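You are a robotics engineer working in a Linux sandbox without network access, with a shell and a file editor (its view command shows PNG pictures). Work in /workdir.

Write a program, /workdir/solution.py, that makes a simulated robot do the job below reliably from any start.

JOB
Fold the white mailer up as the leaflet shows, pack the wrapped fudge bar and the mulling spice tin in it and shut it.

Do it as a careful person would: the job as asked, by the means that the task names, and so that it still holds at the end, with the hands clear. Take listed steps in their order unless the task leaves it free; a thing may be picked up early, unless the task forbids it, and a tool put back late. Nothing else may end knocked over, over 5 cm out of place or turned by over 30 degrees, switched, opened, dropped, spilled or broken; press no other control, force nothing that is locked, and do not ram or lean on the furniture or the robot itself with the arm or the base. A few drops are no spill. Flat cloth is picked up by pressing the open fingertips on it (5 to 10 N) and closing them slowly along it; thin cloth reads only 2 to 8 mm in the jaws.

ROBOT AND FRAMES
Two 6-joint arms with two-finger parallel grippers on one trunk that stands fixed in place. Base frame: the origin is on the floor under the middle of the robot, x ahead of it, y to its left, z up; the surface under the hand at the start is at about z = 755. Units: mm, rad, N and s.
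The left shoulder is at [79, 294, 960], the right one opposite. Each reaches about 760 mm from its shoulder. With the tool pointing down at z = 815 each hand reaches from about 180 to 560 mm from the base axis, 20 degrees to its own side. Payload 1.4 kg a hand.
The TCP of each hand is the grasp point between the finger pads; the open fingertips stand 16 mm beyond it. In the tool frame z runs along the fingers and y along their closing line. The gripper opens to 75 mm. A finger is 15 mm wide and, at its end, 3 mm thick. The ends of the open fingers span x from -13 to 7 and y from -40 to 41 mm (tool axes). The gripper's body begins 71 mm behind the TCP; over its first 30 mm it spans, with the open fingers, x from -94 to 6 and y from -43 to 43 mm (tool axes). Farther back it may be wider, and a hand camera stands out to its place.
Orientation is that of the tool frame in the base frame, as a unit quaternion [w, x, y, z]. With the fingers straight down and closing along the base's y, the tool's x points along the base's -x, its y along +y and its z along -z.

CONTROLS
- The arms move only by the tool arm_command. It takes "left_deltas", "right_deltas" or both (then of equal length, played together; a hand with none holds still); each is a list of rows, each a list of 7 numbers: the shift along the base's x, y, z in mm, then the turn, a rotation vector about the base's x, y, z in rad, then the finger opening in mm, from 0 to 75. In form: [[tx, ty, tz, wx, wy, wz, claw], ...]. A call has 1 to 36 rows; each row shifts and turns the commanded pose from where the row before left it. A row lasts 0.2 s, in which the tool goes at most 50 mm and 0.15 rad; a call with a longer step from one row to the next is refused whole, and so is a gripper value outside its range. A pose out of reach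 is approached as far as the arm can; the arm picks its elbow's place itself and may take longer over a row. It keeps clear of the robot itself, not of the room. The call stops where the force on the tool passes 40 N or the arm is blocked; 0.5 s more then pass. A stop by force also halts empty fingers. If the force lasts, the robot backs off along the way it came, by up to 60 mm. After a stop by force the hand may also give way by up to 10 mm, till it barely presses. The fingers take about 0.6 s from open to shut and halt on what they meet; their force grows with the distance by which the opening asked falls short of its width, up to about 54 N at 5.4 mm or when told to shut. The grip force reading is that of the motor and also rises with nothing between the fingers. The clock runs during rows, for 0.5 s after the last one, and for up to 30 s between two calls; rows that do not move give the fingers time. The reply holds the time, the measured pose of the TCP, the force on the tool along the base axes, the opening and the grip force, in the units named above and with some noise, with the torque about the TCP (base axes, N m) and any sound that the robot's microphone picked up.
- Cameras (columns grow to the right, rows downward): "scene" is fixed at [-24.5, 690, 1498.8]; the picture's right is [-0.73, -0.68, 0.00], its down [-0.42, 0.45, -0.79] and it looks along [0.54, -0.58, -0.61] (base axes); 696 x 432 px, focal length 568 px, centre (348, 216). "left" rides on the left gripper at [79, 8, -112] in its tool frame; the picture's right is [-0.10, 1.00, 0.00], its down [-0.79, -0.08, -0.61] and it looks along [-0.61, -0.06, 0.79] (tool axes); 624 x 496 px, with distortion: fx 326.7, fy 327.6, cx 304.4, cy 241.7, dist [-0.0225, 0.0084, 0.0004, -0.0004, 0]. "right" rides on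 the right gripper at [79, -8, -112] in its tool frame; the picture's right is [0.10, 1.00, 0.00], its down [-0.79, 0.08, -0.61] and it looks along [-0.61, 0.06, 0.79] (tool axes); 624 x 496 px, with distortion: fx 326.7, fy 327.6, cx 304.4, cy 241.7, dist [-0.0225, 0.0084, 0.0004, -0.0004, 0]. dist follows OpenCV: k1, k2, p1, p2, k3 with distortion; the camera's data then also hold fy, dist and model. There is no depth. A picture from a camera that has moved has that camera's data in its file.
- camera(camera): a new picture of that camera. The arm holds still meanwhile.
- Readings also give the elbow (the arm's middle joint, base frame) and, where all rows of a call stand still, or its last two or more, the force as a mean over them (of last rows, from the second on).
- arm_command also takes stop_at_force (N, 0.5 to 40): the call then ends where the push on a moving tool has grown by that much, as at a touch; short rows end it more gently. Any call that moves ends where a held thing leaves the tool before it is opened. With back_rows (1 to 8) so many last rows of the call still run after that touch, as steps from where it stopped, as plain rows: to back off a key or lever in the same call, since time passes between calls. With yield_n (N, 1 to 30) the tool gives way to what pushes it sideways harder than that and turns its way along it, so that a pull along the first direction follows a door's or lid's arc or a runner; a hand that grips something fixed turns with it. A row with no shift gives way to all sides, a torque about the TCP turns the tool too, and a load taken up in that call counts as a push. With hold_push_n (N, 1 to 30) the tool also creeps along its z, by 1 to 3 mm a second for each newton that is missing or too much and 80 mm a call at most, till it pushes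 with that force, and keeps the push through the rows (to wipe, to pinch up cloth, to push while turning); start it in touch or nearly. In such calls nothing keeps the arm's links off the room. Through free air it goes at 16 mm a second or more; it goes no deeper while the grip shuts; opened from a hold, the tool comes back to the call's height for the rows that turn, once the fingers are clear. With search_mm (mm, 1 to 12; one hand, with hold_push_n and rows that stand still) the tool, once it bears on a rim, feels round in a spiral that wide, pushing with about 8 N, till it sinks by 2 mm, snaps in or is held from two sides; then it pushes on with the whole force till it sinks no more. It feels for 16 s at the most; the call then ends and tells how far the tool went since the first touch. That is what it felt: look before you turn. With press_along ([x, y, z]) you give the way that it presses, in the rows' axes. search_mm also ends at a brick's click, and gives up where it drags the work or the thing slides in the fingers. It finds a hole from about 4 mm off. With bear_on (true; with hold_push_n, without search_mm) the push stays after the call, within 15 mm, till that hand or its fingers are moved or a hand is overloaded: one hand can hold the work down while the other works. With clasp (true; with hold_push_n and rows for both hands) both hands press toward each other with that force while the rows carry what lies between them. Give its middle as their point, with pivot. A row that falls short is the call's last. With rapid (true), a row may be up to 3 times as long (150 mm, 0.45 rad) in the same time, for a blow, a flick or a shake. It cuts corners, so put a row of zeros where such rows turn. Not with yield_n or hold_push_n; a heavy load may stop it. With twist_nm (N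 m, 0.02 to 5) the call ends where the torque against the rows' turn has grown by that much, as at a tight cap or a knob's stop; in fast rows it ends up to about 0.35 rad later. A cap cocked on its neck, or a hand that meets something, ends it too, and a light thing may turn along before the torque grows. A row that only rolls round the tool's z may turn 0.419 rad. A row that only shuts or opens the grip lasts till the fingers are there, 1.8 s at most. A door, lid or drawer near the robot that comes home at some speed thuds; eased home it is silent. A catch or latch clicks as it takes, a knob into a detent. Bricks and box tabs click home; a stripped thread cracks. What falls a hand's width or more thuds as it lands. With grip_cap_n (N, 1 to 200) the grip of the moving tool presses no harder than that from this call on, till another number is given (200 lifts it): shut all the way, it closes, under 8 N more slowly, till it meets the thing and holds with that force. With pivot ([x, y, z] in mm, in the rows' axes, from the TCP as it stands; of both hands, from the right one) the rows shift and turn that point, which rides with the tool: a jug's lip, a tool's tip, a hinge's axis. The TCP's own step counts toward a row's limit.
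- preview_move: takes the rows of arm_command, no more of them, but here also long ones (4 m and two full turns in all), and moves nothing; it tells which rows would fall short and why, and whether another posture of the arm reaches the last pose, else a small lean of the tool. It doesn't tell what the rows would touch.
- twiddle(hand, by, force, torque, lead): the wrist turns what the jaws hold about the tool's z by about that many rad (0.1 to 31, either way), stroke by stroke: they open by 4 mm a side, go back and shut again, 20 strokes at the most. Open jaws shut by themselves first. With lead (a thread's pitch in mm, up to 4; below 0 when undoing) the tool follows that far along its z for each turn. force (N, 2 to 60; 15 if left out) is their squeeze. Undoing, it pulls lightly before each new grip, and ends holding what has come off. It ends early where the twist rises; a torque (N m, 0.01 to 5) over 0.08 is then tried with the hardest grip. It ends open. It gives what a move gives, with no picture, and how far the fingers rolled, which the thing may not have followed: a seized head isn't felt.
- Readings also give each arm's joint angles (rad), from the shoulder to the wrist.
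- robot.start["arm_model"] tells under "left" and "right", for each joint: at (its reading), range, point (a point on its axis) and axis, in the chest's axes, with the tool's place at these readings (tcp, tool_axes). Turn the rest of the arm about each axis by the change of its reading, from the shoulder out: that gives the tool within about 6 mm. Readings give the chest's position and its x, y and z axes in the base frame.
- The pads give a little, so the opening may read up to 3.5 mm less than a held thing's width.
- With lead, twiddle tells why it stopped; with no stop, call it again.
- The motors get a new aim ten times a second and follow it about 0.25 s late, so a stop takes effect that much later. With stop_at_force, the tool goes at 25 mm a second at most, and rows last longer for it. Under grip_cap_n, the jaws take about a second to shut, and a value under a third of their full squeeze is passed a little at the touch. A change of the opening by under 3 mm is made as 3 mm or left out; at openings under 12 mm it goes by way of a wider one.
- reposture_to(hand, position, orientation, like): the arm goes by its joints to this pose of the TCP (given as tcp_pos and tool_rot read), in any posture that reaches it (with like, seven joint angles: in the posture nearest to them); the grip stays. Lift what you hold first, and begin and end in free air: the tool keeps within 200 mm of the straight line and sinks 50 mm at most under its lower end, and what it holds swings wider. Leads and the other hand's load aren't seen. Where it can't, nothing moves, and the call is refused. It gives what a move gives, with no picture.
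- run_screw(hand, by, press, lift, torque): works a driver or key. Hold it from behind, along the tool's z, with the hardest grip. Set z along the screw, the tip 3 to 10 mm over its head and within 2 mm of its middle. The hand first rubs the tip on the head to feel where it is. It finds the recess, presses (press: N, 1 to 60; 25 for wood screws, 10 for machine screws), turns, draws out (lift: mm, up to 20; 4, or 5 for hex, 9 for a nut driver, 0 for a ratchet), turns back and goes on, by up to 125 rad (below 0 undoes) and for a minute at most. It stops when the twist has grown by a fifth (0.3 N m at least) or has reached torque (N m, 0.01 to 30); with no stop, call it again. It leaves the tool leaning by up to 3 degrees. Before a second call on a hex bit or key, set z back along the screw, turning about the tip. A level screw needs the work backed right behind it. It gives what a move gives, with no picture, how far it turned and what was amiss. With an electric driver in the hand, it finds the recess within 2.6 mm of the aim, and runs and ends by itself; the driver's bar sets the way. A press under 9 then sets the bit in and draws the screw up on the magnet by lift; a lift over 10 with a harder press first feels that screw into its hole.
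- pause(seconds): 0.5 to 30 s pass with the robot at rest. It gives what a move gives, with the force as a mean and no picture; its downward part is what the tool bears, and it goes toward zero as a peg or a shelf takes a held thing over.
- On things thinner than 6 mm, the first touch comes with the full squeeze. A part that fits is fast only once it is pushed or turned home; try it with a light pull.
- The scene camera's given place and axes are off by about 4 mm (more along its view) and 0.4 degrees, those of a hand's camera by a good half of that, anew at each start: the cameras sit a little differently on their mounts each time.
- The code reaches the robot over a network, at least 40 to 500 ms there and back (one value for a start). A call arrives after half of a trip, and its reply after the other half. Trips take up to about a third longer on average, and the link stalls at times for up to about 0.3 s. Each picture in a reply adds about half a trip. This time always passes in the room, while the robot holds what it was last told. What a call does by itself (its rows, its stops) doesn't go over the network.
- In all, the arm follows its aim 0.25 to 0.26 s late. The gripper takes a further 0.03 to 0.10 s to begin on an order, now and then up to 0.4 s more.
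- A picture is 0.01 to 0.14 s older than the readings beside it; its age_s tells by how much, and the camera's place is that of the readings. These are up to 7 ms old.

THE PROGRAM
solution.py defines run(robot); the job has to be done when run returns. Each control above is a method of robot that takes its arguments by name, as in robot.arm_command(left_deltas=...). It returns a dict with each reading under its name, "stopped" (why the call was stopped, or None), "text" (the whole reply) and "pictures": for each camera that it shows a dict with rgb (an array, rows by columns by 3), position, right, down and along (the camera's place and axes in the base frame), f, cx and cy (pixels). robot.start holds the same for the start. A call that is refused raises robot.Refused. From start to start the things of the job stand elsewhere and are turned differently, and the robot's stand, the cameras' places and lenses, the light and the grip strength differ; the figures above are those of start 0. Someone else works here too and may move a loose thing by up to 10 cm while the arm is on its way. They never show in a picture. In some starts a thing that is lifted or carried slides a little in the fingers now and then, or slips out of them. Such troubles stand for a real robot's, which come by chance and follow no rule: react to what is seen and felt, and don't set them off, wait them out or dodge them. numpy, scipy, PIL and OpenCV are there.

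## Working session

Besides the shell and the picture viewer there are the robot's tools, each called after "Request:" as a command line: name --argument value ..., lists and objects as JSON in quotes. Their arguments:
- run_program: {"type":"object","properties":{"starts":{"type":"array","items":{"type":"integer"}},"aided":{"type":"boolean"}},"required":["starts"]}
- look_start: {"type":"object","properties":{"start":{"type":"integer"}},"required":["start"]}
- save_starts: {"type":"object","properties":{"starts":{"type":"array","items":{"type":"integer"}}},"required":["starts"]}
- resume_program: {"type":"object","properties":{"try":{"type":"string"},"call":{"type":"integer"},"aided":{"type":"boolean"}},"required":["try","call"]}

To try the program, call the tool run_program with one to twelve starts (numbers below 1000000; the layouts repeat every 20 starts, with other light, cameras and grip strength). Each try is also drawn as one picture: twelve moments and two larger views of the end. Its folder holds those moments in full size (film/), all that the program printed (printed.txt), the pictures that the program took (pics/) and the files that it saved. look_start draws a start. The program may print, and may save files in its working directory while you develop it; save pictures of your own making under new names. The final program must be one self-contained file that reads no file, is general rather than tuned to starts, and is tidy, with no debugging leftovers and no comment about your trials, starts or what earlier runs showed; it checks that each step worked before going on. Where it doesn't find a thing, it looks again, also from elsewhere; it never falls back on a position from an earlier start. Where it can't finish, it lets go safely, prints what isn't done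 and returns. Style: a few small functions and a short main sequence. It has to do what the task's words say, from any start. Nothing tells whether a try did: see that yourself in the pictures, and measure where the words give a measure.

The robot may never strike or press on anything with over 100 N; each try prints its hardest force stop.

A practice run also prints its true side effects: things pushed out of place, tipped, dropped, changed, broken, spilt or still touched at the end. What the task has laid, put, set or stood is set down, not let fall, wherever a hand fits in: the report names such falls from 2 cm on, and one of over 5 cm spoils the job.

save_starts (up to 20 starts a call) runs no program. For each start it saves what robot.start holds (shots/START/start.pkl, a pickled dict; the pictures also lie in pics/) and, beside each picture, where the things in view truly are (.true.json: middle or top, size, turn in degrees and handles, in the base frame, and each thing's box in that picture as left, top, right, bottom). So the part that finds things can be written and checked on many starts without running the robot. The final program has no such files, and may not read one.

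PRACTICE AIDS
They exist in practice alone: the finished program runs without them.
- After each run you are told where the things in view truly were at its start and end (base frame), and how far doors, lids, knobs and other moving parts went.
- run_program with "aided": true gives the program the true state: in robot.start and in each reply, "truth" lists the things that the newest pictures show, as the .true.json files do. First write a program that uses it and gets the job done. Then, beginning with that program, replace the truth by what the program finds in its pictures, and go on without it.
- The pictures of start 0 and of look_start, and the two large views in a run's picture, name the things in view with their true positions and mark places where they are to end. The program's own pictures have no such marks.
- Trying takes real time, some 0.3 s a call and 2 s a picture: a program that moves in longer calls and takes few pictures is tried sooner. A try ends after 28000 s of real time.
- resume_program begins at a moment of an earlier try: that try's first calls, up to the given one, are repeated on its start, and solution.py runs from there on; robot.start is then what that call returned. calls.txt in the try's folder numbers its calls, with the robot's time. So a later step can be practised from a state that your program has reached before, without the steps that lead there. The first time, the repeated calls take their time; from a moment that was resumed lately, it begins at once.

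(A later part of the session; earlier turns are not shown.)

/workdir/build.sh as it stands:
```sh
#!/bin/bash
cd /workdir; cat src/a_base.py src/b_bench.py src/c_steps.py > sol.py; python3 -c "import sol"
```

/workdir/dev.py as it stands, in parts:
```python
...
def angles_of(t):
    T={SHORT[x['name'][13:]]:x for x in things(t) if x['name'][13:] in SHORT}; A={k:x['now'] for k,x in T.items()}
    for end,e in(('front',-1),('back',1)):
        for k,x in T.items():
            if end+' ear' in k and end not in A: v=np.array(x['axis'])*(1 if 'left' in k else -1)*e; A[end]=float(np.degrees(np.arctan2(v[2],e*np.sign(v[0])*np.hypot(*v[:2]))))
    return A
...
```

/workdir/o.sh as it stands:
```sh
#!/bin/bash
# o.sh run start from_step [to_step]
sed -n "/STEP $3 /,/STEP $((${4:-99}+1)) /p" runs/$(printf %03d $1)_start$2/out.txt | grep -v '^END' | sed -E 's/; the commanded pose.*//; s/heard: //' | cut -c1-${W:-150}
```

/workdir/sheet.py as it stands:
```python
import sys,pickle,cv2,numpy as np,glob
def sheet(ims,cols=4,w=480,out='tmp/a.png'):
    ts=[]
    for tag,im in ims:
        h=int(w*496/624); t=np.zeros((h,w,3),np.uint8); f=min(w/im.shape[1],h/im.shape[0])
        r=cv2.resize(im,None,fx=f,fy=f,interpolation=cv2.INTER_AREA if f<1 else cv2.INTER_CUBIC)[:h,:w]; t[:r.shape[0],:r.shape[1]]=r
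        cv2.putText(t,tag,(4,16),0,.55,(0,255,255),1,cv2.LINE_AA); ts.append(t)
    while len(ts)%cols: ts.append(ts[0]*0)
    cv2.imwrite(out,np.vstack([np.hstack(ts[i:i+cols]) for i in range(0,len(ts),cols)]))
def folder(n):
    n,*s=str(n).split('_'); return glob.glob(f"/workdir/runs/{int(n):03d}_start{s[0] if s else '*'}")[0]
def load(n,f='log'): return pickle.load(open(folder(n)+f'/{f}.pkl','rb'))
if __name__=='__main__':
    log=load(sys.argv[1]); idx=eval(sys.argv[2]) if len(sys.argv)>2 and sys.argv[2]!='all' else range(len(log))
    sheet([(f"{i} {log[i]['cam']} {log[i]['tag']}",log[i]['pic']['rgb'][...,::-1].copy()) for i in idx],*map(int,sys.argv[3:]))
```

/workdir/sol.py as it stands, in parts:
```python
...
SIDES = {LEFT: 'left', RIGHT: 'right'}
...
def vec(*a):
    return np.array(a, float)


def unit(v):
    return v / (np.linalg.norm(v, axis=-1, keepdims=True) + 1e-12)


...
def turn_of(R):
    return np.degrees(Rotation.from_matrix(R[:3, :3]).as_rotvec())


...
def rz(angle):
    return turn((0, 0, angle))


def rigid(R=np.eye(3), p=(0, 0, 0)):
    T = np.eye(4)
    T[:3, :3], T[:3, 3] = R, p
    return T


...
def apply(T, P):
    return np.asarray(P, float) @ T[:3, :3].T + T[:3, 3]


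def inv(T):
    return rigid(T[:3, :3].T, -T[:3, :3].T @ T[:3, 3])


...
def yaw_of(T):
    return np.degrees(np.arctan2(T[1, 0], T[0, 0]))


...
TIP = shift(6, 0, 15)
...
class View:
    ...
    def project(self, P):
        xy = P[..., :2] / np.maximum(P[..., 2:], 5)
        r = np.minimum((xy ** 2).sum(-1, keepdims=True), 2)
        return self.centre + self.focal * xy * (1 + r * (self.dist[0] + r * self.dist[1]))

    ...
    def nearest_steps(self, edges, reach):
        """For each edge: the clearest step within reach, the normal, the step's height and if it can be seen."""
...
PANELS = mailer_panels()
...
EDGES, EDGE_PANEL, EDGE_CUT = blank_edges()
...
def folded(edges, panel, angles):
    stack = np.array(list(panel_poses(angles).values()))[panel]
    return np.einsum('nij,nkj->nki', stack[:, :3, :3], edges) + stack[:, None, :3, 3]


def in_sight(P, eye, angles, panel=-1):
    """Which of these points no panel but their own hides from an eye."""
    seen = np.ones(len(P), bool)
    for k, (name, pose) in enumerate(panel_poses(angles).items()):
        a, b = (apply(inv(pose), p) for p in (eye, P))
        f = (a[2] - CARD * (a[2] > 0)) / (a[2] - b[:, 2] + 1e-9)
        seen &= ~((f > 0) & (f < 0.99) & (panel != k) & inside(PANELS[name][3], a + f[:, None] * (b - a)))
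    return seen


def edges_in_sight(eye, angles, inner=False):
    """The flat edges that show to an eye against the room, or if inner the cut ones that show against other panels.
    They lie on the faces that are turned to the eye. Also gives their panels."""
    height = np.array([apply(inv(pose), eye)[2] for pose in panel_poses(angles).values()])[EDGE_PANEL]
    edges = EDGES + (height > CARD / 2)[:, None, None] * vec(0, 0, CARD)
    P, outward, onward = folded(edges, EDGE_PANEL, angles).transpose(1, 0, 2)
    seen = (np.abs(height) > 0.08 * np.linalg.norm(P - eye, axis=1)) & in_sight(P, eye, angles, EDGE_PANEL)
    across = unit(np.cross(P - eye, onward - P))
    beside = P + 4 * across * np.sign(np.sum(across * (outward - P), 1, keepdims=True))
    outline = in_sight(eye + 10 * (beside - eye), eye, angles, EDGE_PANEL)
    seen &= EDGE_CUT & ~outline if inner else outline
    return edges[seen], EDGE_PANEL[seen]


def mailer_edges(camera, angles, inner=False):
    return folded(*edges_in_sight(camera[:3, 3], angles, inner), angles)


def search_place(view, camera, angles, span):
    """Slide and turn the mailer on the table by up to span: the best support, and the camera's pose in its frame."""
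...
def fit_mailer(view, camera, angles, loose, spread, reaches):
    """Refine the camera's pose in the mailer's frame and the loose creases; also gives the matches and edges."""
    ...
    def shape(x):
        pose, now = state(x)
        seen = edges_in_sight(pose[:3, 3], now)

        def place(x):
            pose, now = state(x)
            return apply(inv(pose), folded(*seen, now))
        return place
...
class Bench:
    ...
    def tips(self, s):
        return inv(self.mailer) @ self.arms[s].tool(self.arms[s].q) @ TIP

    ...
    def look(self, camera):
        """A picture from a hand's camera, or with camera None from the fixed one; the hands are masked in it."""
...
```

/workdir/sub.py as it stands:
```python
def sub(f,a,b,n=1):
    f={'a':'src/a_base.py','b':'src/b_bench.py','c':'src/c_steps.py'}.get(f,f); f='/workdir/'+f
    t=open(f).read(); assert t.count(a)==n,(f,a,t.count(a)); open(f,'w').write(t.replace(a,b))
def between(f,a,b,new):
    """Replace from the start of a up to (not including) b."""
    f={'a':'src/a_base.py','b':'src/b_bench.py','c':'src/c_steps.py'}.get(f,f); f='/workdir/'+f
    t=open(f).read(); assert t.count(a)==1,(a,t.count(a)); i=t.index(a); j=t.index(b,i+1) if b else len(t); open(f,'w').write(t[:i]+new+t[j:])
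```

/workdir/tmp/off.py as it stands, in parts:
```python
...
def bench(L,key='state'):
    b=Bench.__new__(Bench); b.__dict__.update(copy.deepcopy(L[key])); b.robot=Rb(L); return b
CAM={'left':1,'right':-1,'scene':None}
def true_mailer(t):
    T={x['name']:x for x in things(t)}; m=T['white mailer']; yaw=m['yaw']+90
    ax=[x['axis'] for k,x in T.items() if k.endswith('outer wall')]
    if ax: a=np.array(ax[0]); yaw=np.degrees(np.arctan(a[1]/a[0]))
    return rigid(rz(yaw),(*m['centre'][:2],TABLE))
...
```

```bash
cd /workdir; cat tmp/t_sight.py tmp/off.py; python3 sheet.py 63_8 "[61,62,63,64,65,66]" 3 624
```

```text
from off import *
from dev import ab
import time
def redo(L,draw=False):
    s=CAM[L['cam']]; b=bench(L); FIT=[]; fit=sol.fit_mailer
    def f2(*a): r=fit(*a); FIT.append(f'{r[2]}/{r[3]}'); return r
    sol.fit_mailer=f2; t0=time.time(); v=None
    try: v=b.sight(s,L['loose'])
    except Stuck: FIT.append('FAIL')
    sol.fit_mailer=fit; A=angles_of(L['truth'])
    try: M=true_mailer(L['truth']); e=f"err{b.mailer[0,3]-M[0,3]:.0f},{b.mailer[1,3]-M[1,3]:.0f},{yaw_of(b.mailer)-yaw_of(M):.1f}"
    except KeyError: e=''
    txt=' '.join([L['tag'],'LR'[s<0],*FIT,e,f'h{b.arms[s].bias[2]:.0f}',*[f"{ab(k)}={b.angles[k]:.0f}"+(f'/{A[k]:.0f}' if k in A else '') for k in L['loose']],f'{time.time()-t0:.1f}s'])
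    im=None
    if draw:
        v=v or b.look(s); im=cv2.resize(v.rgb[...,::-1],None,fx=2,fy=2); cam=inv(b.mailer)@v.pose
        for only,c in((True,(255,100,0)),(False,(0,0,255))):
            for p in v.project(apply(inv(cam),mailer_edges(cam,b.angles,only))[:,0]): cv2.circle(im,tuple(int(x) for x in (p+.5)*2),2,c,-1)
    return txt,im
if __name__=='__main__':
    from sheet import sheet
    log=load(sys.argv[1]); ims=[]
    for i in eval(sys.argv[2]):
        if i<len(log) and 'loose' in log[i]:
            txt,im=redo(log[i],len(sys.argv)>3); print(i,txt); ims.append((str(i),im))
    if len(sys.argv)>3: sheet(ims,int(sys.argv[3]),int(sys.argv[4]),'/workdir/tmp/a.png')
import sys,pickle,copy; sys.path.insert(0,'/workdir')
import sol
from sol import *
from sheet import load
from dev import things,angles_of
np.set_printoptions(precision=1,suppress=True,linewidth=200)
class Rb:
    def __init__(s,L): s.L=L
    def camera(s,camera): return {'pictures':{camera:s.L['pic']}}
def bench(L,key='state'):
    b=Bench.__new__(Bench); b.__dict__.update(copy.deepcopy(L[key])); b.robot=Rb(L); return b
CAM={'left':1,'right':-1,'scene':None}
def true_mailer(t):
    T={x['name']:x for x in things(t)}; m=T['white mailer']; yaw=m['yaw']+90
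    ax=[x['axis'] for k,x in T.items() if k.endswith('outer wall')]
    if ax: a=np.array(ax[0]); yaw=np.degrees(np.arctan(a[1]/a[0]))
    return rigid(rz(yaw),(*m['centre'][:2],TABLE))
def sightings(run):
    out=[]; log=load(run); fin=log[-1]['state']
    for i,L in enumerate(log):
        s=CAM[L['cam']]
        if not s or 'spot' in L and 'after' not in L: continue
        b=bench(L,'after' if 'after' in L else 'state'); b.arms[s].mount=fin['arms'][s].mount
        if 'after' not in L: b.mailer=log[9]['state']['mailer']; b.arms[s].offsets=fin['arms'][s].offsets
        v=b.look(s); cam,_,m,c=fit_mailer(v,inv(b.mailer)@v.pose,b.angles,{},vec(8,8,8,3,3,3),(12,8,5,3,2))
        try: out.append(dict(i=i,s=s,q=b.arms[s].q,cam=cam,M=true_mailer(L['truth']),m=m,c=c,arm=b.arms[s],tag=L['tag']))
        except KeyError: pass
    return out
```

View /workdir/tmp/a.png

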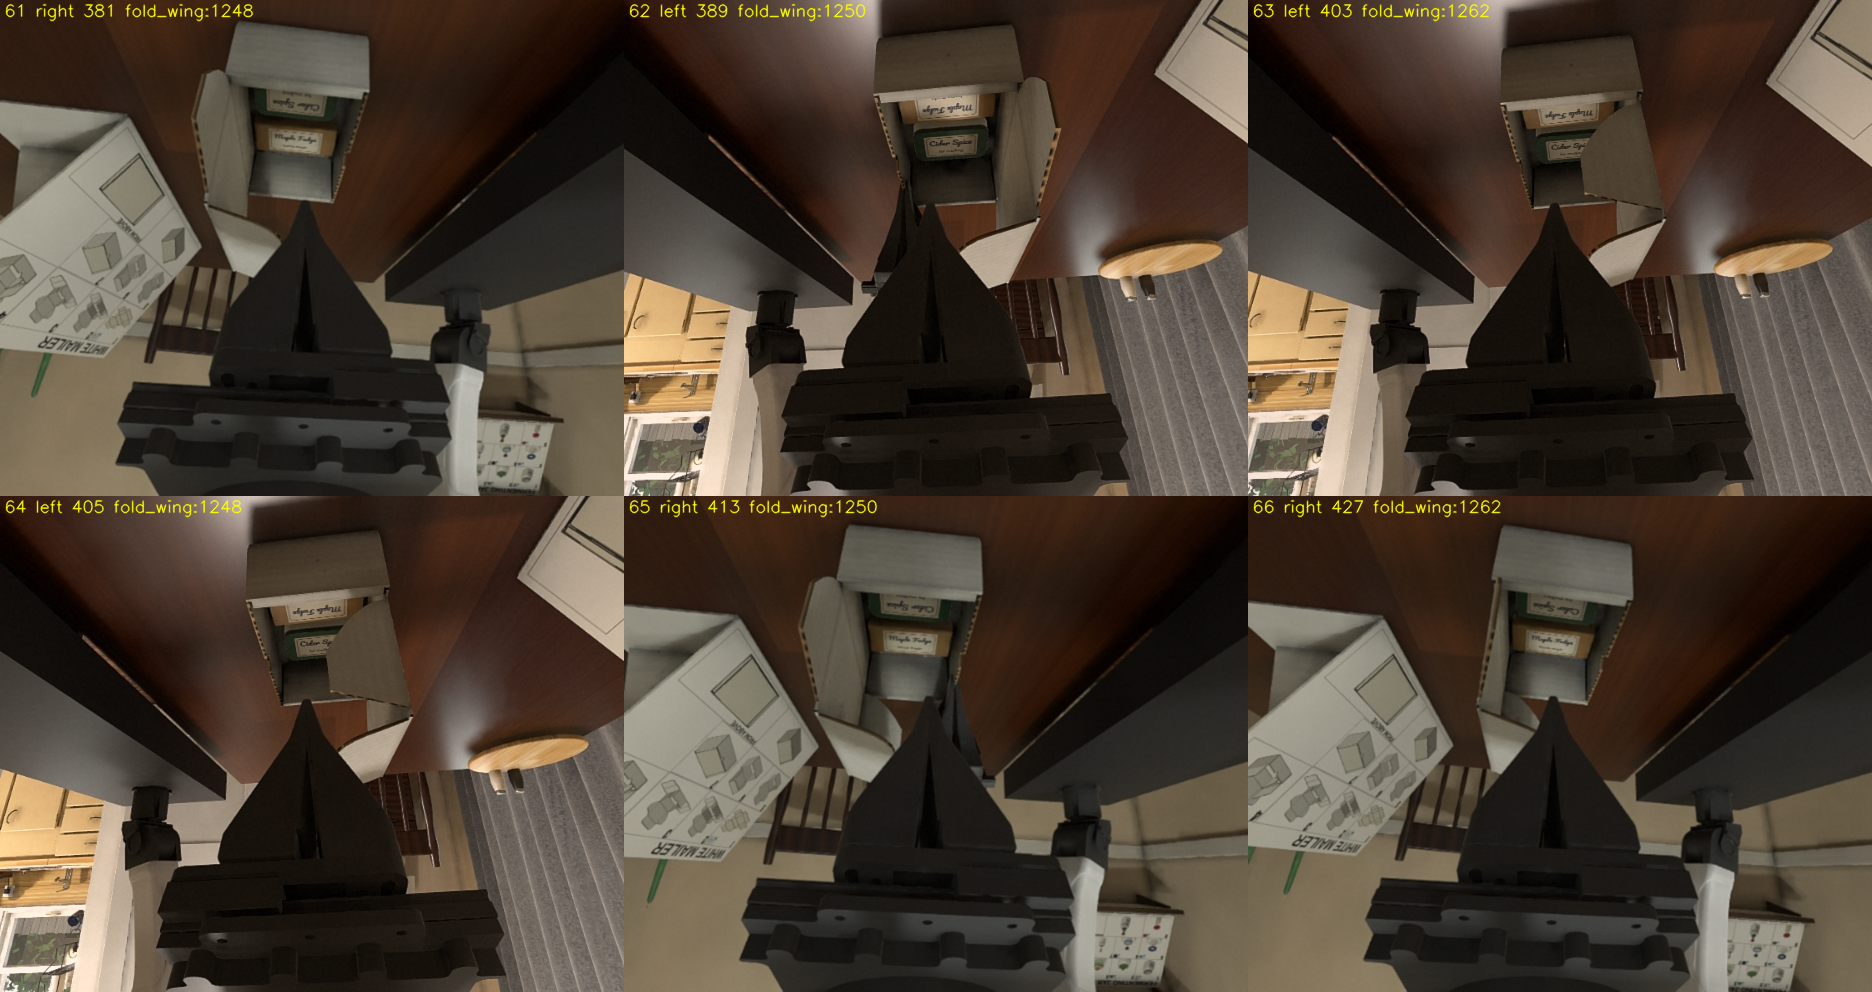

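```bash
cd /workdir; cat > tmp/ov.py <<'E'
from off import *
from sheet import sheet
def overlay(L,b=None,v=None,z=3,half=(130,160)):
    s=CAM[L['cam']]; b=b or bench(L,'after')
    if v is None:
        v=b.look(s); cam,ang,m,c=fit_mailer(v,inv(b.mailer)@v.pose,b.angles,{},vec(4,4,3,1,1,2),(8,5,3,2))
    else: cam=inv(b.mailer)@v.pose
    im=cv2.resize((255*(v.rgb[...,::-1]/255.)**.6).astype('u1'),None,fx=z,fy=z,interpolation=cv2.INTER_CUBIC); P=[]
    for only,c in((True,(255,100,0)),(False,(0,0,255))):
        for p in v.project(apply(inv(cam),mailer_edges(cam,b.angles,only))[:,0]): cv2.circle(im,tuple(int(x) for x in (p+.5)*z),2,c,-1); P.append(p)
    P=np.array(P); lo=np.maximum(P.min(0)-15,0)*z; hi=(P.max(0)+15)*z
    return im[int(lo[1]):int(hi[1]),int(lo[0]):int(hi[0])]
if __name__=='__main__':
    sheet([(f'{r} {i}',overlay(load(r)[i])) for r,i in eval(sys.argv[1])],int(sys.argv[2]),int(sys.argv[3]),'/workdir/tmp/a.png')
E
cd tmp; python3 ov.py "[('63_8',62),('63_8',65)]" 2 1000
```

```text
(no output)
```

View /workdir/tmp/a.png

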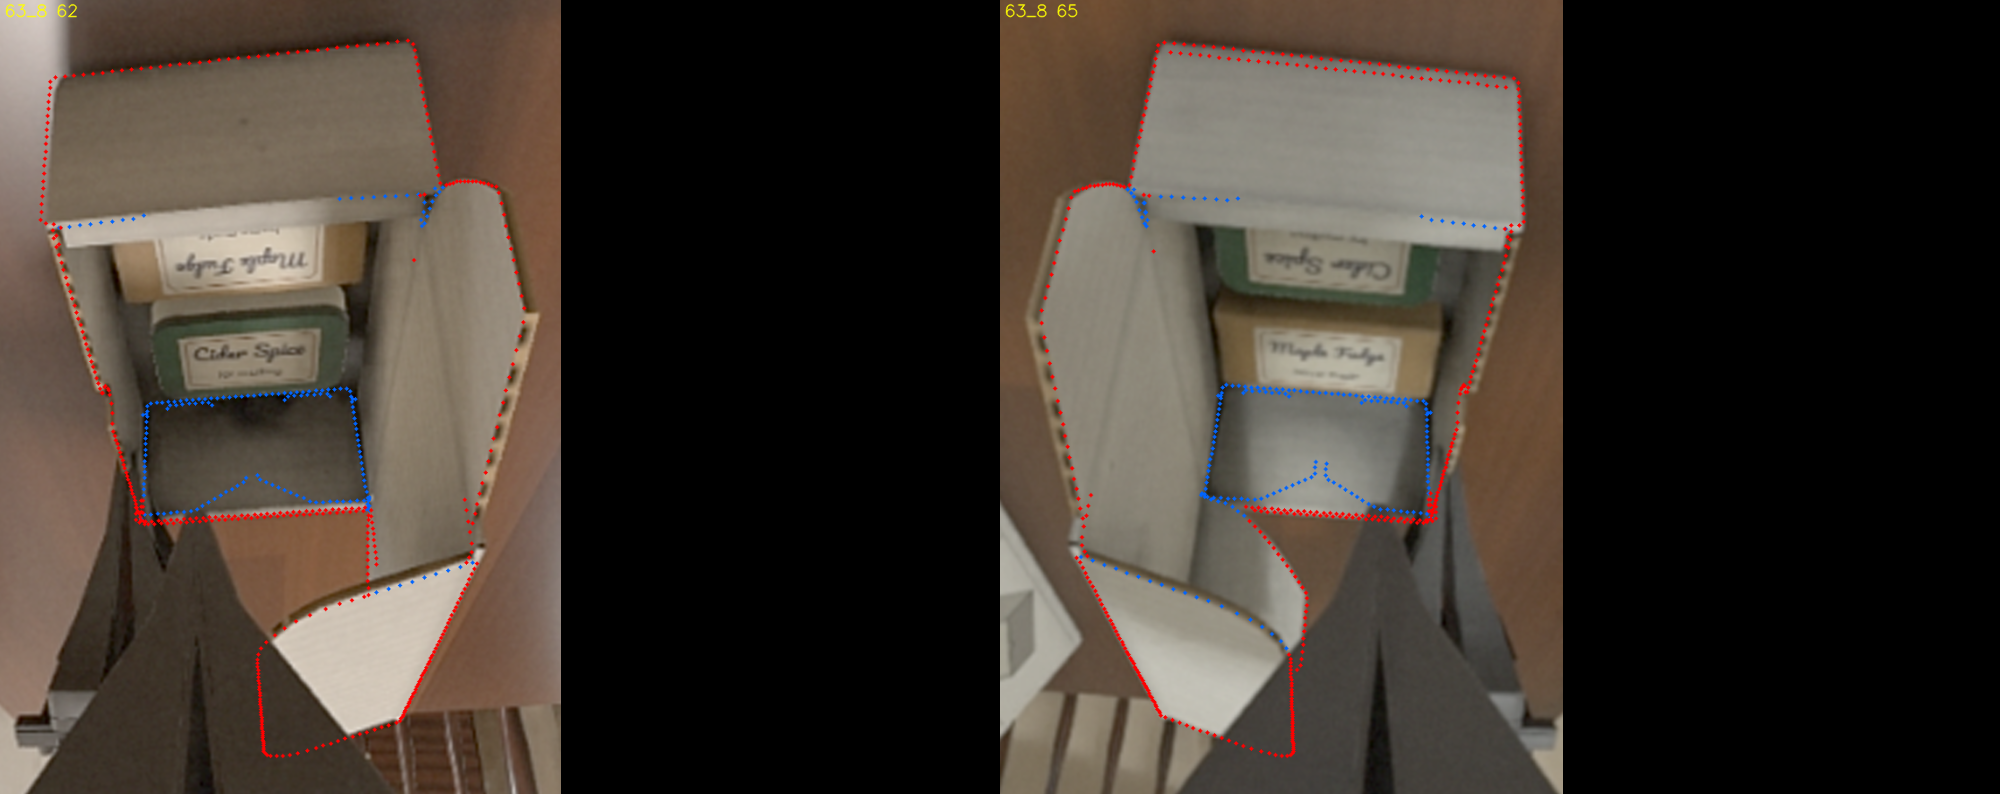

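```bash
cd /workdir; cat > tmp/data.py <<'E'
from off import *
from sheet import folder
import glob,os
def dataset(runs):
    out=[]
    for run in runs:
        f=folder(run)
        if not os.path.exists(f+'/ck_1.pkl'): continue
        cal=pickle.load(open(f+'/ck_1.pkl','rb'))[1]; log=load(run)
        off=(cal['mailer']-true_mailer(log[0]['truth']))[:3,3]; dyaw=yaw_of(cal['mailer'])-yaw_of(true_mailer(log[0]['truth']))
        steps=[(int(l.split()[1]),int(l.split(' call ')[1].split()[0])) for l in open(f+'/out.txt') if l.startswith('STEP')]
        for i,L in enumerate(log):
            if 'after' not in L: continue
            try: M=true_mailer(L['truth'])
            except KeyError: continue
            n=int(L['tag'].split()[0])
            out.append(dict(run=run,i=i,L=L,s=CAM[L['cam']],M=rigid(rz(yaw_of(M)+dyaw),M[:3,3]+off),A={**L['after']['angles'],**angles_of(L['truth'])},cal=cal,step=max(k for k,c in steps if c<n),tag=L['tag'].split()[1].split(':')[0]))
    return out
def setup(d,true=True):
    b=bench(d['L'])
    for s in SIDES: b.arms[s].bias=d['cal']['arms'][s].bias.copy()
    if true: b.mailer,b.angles=d['M'],dict(d['A'])
    return b
RUNS=['63_0','63_1','63_3','63_5','63_8']
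E
cat > tmp/e1.py <<'E'
from data import *
from collections import defaultdict
D=dataset(RUNS); G=defaultdict(list)
for d in D:
    b=setup(d); s=d['s']; v=b.look(s); c0=inv(b.mailer)@v.pose
    c=search_place(v,c0,b.angles,8)[1]
    c,_,m,n=fit_mailer(v,c,b.angles,{},vec(4,4,3,1,1,2),(8,5,3,2))
    tips0=c0@inv(b.arms[s].mount)@TIP; tips=c@inv(b.arms[s].mount)@TIP
    e=np.r_[(tips-tips0)[:3,3],turn_of(c@inv(c0))]*(1,s,1,s,1,s)
    G[(min(d['step'],10) if d['step']<12 else d['step'],int(round(abs(tips0[1,3])/25)*25),int(round(tips0[2,3]/50)*50))].append(np.r_[e,m/n])
np.set_printoptions(precision=1,suppress=True,linewidth=200,floatmode='fixed')
for k in sorted(G):
    g=np.array(G[k])
    if len(g)>2: print(k,len(g),'mean',g.mean(0),'sd',g.std(0)[:6])
E
cd tmp; time python3 e1.py
```

```text
(3, 100, 50) 10 mean [ 0.7  0.9 -0.7 -0.2  0.2 -0.3  0.9] sd [1.2 1.5 0.9 0.3 0.1 0.2]
(3, 150, 50) 5 mean [ 2.8 -0.7  0.2 -0.1 -0.3 -0.2  0.9] sd [1.4 0.6 1.2 0.2 0.3 0.1]
(3, 175, 50) 11 mean [ 0.3  0.5  0.1  0.0 -0.3  0.0  0.9] sd [1.2 0.6 0.5 0.1 0.2 0.2]
(3, 225, 200) 9 mean [-0.3  0.1  0.5 -0.3 -0.2  0.1  1.0] sd [0.9 0.8 0.5 0.1 0.2 0.2]
(4, 50, 50) 12 mean [-0.1  0.3 -2.4  0.3 -0.1 -0.0  0.9] sd [1.0 1.2 0.7 0.3 0.1 0.2]
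(4, 175, 50) 14 mean [-0.6  0.8  0.3  0.3 -0.4  0.1  0.9] sd [1.3 1.2 0.7 0.2 0.2 0.3]
(4, 225, 200) 10 mean [-1.9 -0.8  0.6 -0.2 -0.4 -0.1  0.9] sd [1.7 1.2 0.8 0.2 0.4 0.2]
(5, 175, 50) 10 mean [-1.0  0.9  0.1  0.0 -0.7  0.1  0.9] sd [1.0 0.7 0.8 0.2 0.2 0.2]
(5, 225, 200) 10 mean [-1.9 -0.6  0.8 -0.2 -0.3  0.0  0.8] sd [1.6 1.5 0.8 0.2 0.5 0.2]
(6, 200, 200) 5 mean [-1.1  0.4  0.3 -0.2 -0.0 -0.1  0.8] sd [0.8 0.7 0.5 0.1 0.3 0.3]
(6, 225, 200) 24 mean [-1.5 -0.2  0.9 -0.3 -0.3 -0.0  0.8] sd [1.6 1.0 1.1 0.2 0.4 0.3]
(7, 225, 200) 23 mean [-1.1 -1.3  1.6 -0.3 -0.3  0.1  0.8] sd [2.0 1.5 1.1 0.2 0.4 0.2]
(8, 200, 200) 7 mean [-1.3  0.1  0.3 -0.1 -0.3  0.0  0.7] sd [2.8 2.9 0.7 0.1 0.3 0.2]
(8, 225, 200) 10 mean [-0.8 -2.6  1.6 -0.2 -0.1 -0.0  0.7] sd [1.4 1.7 1.1 0.2 0.5 0.2]
(9, 150, 200) 4 mean [-1.5 -1.0  0.0 -0.1 -0.3  0.2  0.6] sd [0.5 0.5 1.1 0.1 0.4 0.1]
(9, 200, 200) 3 mean [ 1.0 -2.9  1.5  0.0  0.1 -0.1  0.6] sd [1.9 1.8 1.1 0.2 0.5 0.1]
(10, 25, 50) 3 mean [-2.1 -2.1 -2.9 -0.0  0.1  0.1  0.5] sd [0.4 1.2 0.6 0.2 0.2 0.1]
(10, 25, 100) 5 mean [-3.2 -1.8 -3.3 -0.1 -0.2  0.0  0.5] sd [0.8 1.3 1.1 0.4 0.3 0.2]
(10, 75, 150) 8 mean [-0.7 -1.3 -2.1  0.0 -0.1 -0.0  0.7] sd [1.3 1.1 1.3 0.4 0.5 0.3]
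(10, 150, 200) 8 mean [-1.3 -2.4  0.2  0.0 -0.4 -0.1  0.6] sd [1.4 1.3 0.9 0.2 0.3 0.3]
(12, 150, 200) 10 mean [-0.0 -2.3 -1.2  0.1 -0.4 -0.1  0.5] sd [1.4 0.8 1.5 0.1 0.5 0.3]
(13, 150, 200) 12 mean [-0.4 -3.6 -0.3  0.2 -0.1  0.3  0.6] sd [2.8 2.3 1.9 0.4 0.6 0.4]
(14, 150, 200) 15 mean [-2.4 -4.8  0.8  0.3 -0.4  0.5  0.6] sd [2.9 2.6 2.1 0.6 0.6 0.5]
(15, 150, 200) 3 mean [-2.2 -3.2 -0.6  0.8 -0.6  0.4  0.4] sd [1.1 3.5 3.0 0.5 0.6 0.4]
real	0m52.383s
user	0m51.037s
sys	0m1.387s
```

```bash
cd /workdir/tmp; cat > e2.py <<'E'
from data import *
from collections import defaultdict
D=[d for d in dataset(RUNS) if d['step']>=5]; G=defaultdict(list)
SP=[vec(4,4,3,1,1,2),vec(4,4,.3,.05,.05,2),vec(4,4,.01,.002,.002,2)]
for d in D:
    b=setup(d); s=d['s']; v=b.look(s); c0=inv(b.mailer)@v.pose
    tips0=c0@inv(b.arms[s].mount)@TIP; c1=search_place(v,c0,b.angles,8)[1]; row=[]
    for sp in SP:
        c,_,m,n=fit_mailer(v,c1,b.angles,{},sp,(8,5,3,2))
        W=c0@inv(c); tips=c@inv(b.arms[s].mount)@TIP; R=rz(yaw_of(W)); p=tips0[:3,3]-R@tips[:3,3]
        row+=[p[0],p[1]*s,yaw_of(W)*s]
    G[(d['step'] if d['step']!=11 else 10,'far' if abs(tips0[1,3])>185 else 'near' if tips0[2,3]>170 else 'close')].append(row)
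np.set_printoptions(precision=1,suppress=True,linewidth=200,floatmode='fixed')
for k in sorted(G):
    g=np.array(G[k])
    if len(g)>2: print(k,len(g),*[f'{g.mean(0)[j:j+3]}±{g.std(0)[j:j+3]}' for j in range(0,g.shape[1],3)])
E
time python3 e2.py
```

```text
(5, 'close') 10 [ 0.7 -0.9 -0.1]±[1.2 0.7 0.2] [ 1.0 -0.6  0.3]±[1.1 1.1 0.4] [ 1.2 -0.5  0.4]±[1.0 1.2 0.5]
(5, 'far') 10 [ 1.9  0.6 -0.0]±[2.3 1.6 0.2] [1.0 1.9 0.0]±[1.6 2.4 0.2] [1.0 2.3 0.1]±[1.6 2.5 0.3]
(6, 'far') 29 [1.5 0.1 0.0]±[1.5 1.0 0.3] [0.8 2.0 0.1]±[1.8 2.0 0.3] [0.8 2.2 0.1]±[1.8 2.1 0.3]
(7, 'far') 25 [ 0.5  1.2 -0.1]±[2.4 1.5 0.2] [-0.7  3.6  0.0]±[1.9 2.6 0.2] [-0.8  3.9  0.0]±[1.8 2.6 0.2]
(8, 'far') 17 [1.0 1.5 0.0]±[2.1 2.6 0.2] [0.2 3.4 0.0]±[1.8 3.5 0.2] [0.2 3.6 0.0]±[1.8 3.6 0.2]
(9, 'far') 4 [-0.7  3.3  0.1]±[1.7 1.6 0.1] [-0.5  4.8  0.0]±[0.5 4.2 0.2] [-0.5  4.9  0.0]±[0.5 4.4 0.2]
(9, 'near') 4 [ 0.9  1.0 -0.2]±[0.5 0.5 0.1] [ 0.5  1.6 -0.2]±[0.8 1.8 0.1] [ 0.4  1.6 -0.2]±[0.9 2.0 0.1]
(10, 'close') 16 [ 1.8  1.6 -0.0]±[1.4 1.2 0.3] [ 2.4  1.7 -0.2]±[2.2 1.8 0.5] [ 2.5  1.7 -0.2]±[2.2 1.9 0.5]
(10, 'near') 8 [1.7 2.4 0.1]±[1.6 1.2 0.3] [1.2 2.8 0.2]±[1.5 2.3 0.2] [1.2 2.7 0.2]±[1.5 2.4 0.2]
(12, 'near') 10 [0.3 2.3 0.1]±[1.7 0.9 0.3] [0.4 0.9 0.0]±[1.8 2.2 0.2] [0.4 0.8 0.0]±[1.8 2.4 0.2]
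(13, 'near') 12 [-0.3  3.5 -0.3]±[2.0 2.3 0.4] [ 0.1  1.9 -0.3]±[1.9 3.3 0.5] [ 0.2  1.8 -0.3]±[1.9 3.4 0.5]
(14, 'near') 15 [ 1.1  4.7 -0.5]±[2.4 2.6 0.5] [ 0.8  3.8 -0.4]±[1.9 3.6 0.5] [ 0.9  3.8 -0.4]±[1.9 3.7 0.5]
(15, 'near') 3 [ 1.4  3.2 -0.4]±[0.6 3.5 0.4] [ 1.5 -1.8  0.2]±[0.4 3.4 0.0] [ 1.5 -2.2  0.2]±[0.4 3.6 0.0]
real	1m14.705s
user	1m14.371s
sys	0m0.251s
```

```bash
cd /workdir; python3 - <<'E'
from sub import *
sub('a',"(f < 0.99)","(f < 0.999)")
sub('a',"""    beside = P + 4 * across * np.sign(np.sum(across * (outward - P), 1, keepdims=True))
    outline = in_sight(eye + 10 * (beside - eye), eye, angles, EDGE_PANEL)
""","""    across *= np.sign(np.sum(across * (outward - P), 1, keepdims=True))
    outline = np.all([in_sight(eye + 10 * (P + gap * across - eye), eye, angles, EDGE_PANEL) for gap in (1, 4)], 0)
""")
E
./build.sh; cd tmp; cat > e3.py <<'E'
from data import *
from collections import defaultdict
D=[d for d in dataset(RUNS) if d['step']>=int(sys.argv[1])]; G=defaultdict(list); names=list(PANELS); V=[]
for d in D:
    b=setup(d); s=d['s']; v=b.look(s); c0=inv(b.mailer)@v.pose
    tips0=c0@inv(b.arms[s].mount)@TIP; c1=search_place(v,c0,b.angles,8)[1]
    c,_,m,n=fit_mailer(v,c1,b.angles,{},vec(4,4,3,1,1,2),(8,5,3,2))
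    W=c0@inv(c); tips=c@inv(b.arms[s].mount)@TIP; R=rz(yaw_of(W)); p=tips0[:3,3]-R@tips[:3,3]
    G[(d['step'] if d['step']!=11 else 10,'far' if abs(tips0[1,3])>185 else 'near' if tips0[2,3]>170 else 'close')].append([p[0],p[1]*s,p[2],yaw_of(W)*s,m/n])
    V.append((d['run'],d['i'],c))
pickle.dump(V,open('V.pkl','wb'))
np.set_printoptions(precision=1,suppress=True,linewidth=200,floatmode='fixed')
for k in sorted(G):
    g=np.array(G[k])
    if len(g)>2: print(k,len(g),f'{g.mean(0)}±{g.std(0)}')
E
time python3 e3.py 7
```

```text
(7, 'far') 25 [ 0.5  1.1 -1.5 -0.1  0.8]±[2.3 1.4 1.2 0.2 0.0]
(8, 'far') 17 [ 1.1  1.4 -1.1  0.0  0.7]±[2.0 2.6 1.2 0.2 0.1]
(9, 'far') 4 [-0.5  2.7 -1.7  0.1  0.6]±[1.6 1.5 1.0 0.1 0.0]
(9, 'near') 4 [ 0.9  0.9 -0.0 -0.2  0.7]±[0.5 0.6 1.1 0.1 0.1]
(10, 'close') 16 [ 1.5  1.5  2.4 -0.0  0.6]±[1.5 1.2 1.3 0.2 0.1]
(10, 'near') 8 [ 1.8  2.0 -0.3  0.2  0.7]±[1.6 1.3 0.9 0.3 0.1]
(12, 'near') 10 [0.5 2.0 1.2 0.1 0.6]±[1.7 0.8 1.4 0.3 0.1]
(13, 'near') 12 [ 0.0  2.4  0.4 -0.1  0.6]±[2.1 1.0 2.0 0.3 0.1]
(14, 'near') 15 [ 1.3  3.4 -0.4 -0.3  0.6]±[2.3 1.8 1.8 0.4 0.1]
(15, 'near') 3 [ 0.8  2.1  1.5 -0.2  0.5]±[1.0 3.4 2.3 0.2 0.1]
real	0m30.277s
user	0m30.092s
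sys	0m0.200s
```

```bash
cd /workdir/tmp; cat > e4.py <<'E'
from data import *
from collections import defaultdict
V={(r,i):c for r,i,c in pickle.load(open('V.pkl','rb'))}; names=list(PANELS); G=defaultdict(list)
for d in dataset(RUNS):
    if (d['run'],d['i']) not in V or d['step'] not in eval(sys.argv[1]): continue
    b=setup(d); s=d['s']; v=b.look(s); c=V[d['run'],d['i']]
    if abs(c[1,3])<200: continue
    E,P=edges_in_sight(c[:3,3],b.angles); F=apply(inv(c),folded(E,P,b.angles)); uv,n,h,vis=v.nearest_steps(F,5)
    r=np.sum((uv-v.project(F[:,0]))*n,1)*F[:,0,2]/327
    for e,p,ri,hi,vi in zip(E,P,r,h,vis):
        o=unit(e[1]-e[0])*(1,s,1); nm=names[p].replace(SIDES[s],'own').replace(SIDES[-s],'far')
        if vi: G[nm,['+x','+y','-x','-y'][int(round(np.arctan2(o[1],o[0])/np.pi*2))%4],int(e[0,2]>1)].append((ri,hi))
for k in sorted(G):
    g=np.array(G[k]); ok=g[:,1]>8
    if len(g)>60: print(k,len(g),f'found {ok.mean():.2f} h {np.median(g[:,1]):.0f}',np.percentile(g[ok,0],[10,25,50,75,90]).round(1))
E
python3 e4.py "(10,11,12,13,14)"; python3 ov.py "[('63_1',59),('63_3',59),('63_0',-8),('63_3',63)]" 4 500
```

```text
('far outer', '-x', 1) 134 found 0.87 h 15 [-4.6 -4.1 -3.6 -2.9  1.3]
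('far top', '+y', 0) 980 found 0.99 h 29 [-0.3  0.   0.2  0.4  0.6]
('far top', '-x', 0) 66 found 0.92 h 20 [-1.5 -0.9 -0.2  1.3  3.1]
('far wing', '+x', 1) 252 found 0.93 h 20 [-1.2 -1.  -0.7 -0.5 -0.3]
('far wing', '-x', 1) 377 found 0.98 h 20 [-0.6 -0.2  0.1  0.4  0.6]
('far wing', '-y', 1) 475 found 0.96 h 22 [-0.6 -0.1  0.1  0.3  0.6]
('flap', '+x', 1) 298 found 0.98 h 23 [-1.3 -0.9  0.1  0.3  0.8]
('flap', '+y', 0) 125 found 1.00 h 51 [-1.4 -0.6 -0.2  0.2  0.4]
('flap', '+y', 1) 192 found 1.00 h 32 [-0.5 -0.1  0.1  0.2  0.5]
('flap', '-x', 0) 1617 found 1.00 h 40 [-0.3 -0.1  0.   0.1  0.3]
('flap', '-y', 0) 162 found 1.00 h 36 [-0.9 -0.7 -0.4  0.   0.4]
('flap', '-y', 1) 145 found 0.99 h 27 [-0.4 -0.2 -0.   0.1  0.5]
('front', '+y', 1) 134 found 0.67 h 10 [-1.9 -1.2  0.3  2.3  2.9]
('front', '-x', 1) 2137 found 0.75 h 12 [-2.6  0.1  2.6  3.1  3.5]
('front', '-y', 1) 90 found 0.66 h 12 [-1.8 -1.5 -1.1 -0.7  0.2]
('lid', '+x', 1) 107 found 0.94 h 28 [0.6 2.6 2.9 3.  3.3]
('lid', '+y', 1) 227 found 0.84 h 12 [-1.1  0.1  0.9  2.8  3.1]
('own outer', '+x', 0) 940 found 0.85 h 14 [-0.6 -0.2  0.   0.1  0.3]
('own outer', '+y', 0) 69 found 0.91 h 30 [1.3 1.6 1.9 2.3 2.8]
('own outer', '-x', 0) 940 found 0.36 h 1 [-0.6 -0.3 -0.1 -0.   0.1]
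('own outer', '-y', 0) 1739 found 0.56 h 9 [-0.3 -0.1  0.   0.2  0.3]
('own wing', '+x', 1) 522 found 0.99 h 21 [-0.2 -0.1  0.   2.5  2.8]
('own wing', '+y', 1) 609 found 1.00 h 25 [-0.5 -0.2 -0.1  0.1  0.4]
('own wing', '-x', 1) 114 found 0.96 h 23 [-0.3 -0.   0.2  0.3  0.5]
('own wing', '-y', 0) 480 found 0.84 h 11 [0.1 0.7 1.6 2.5 2.9]
```

View /workdir/tmp/a.png

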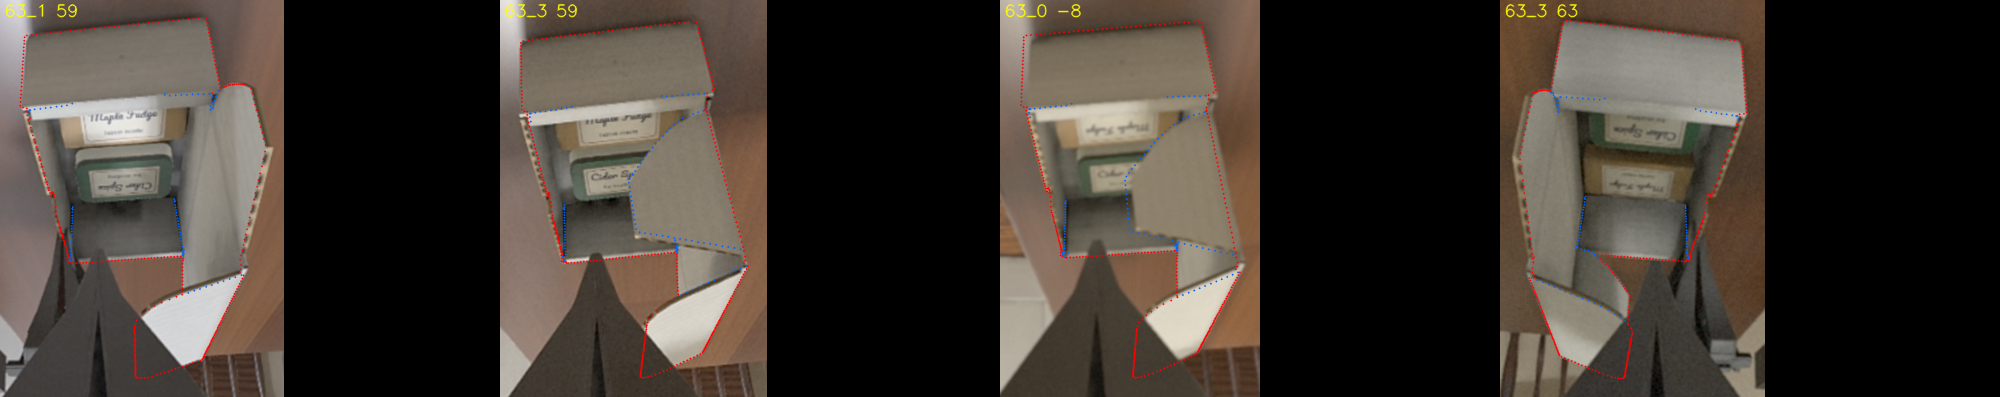

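```bash
cd /workdir/tmp; cat > crop.py <<'E'
from off import *
from sheet import sheet
def crop(L,z=4,g=.65):
    s=CAM[L['cam']]; b=bench(L,'after'); v=b.look(s); cam=inv(b.mailer)@v.pose
    P=v.project(apply(inv(cam),mailer_edges(cam,b.angles)[:,0])); lo=np.maximum(P.min(0)-12,0).astype(int); hi=(P.max(0)+12).astype(int)
    return (255*(v.rgb[lo[1]:hi[1],lo[0]:hi[0],::-1]/255.)**g).astype('u1')
if __name__=='__main__':
    ims=[crop(load(r)[i]) for r,i in eval(sys.argv[1])]; H=int(sys.argv[2])
    cv2.imwrite('/workdir/tmp/a.png',np.hstack([cv2.resize(im,(int(im.shape[1]*H/im.shape[0]),H),interpolation=cv2.INTER_CUBIC) for im in ims]))
E
python3 crop.py "[('63_3',59),('63_5',40),('63_0',-1)]" 860; ../o.sh 63 0 15
```

```text
sed: can't read runs/063_start0/out.txt: No such file or directory
```

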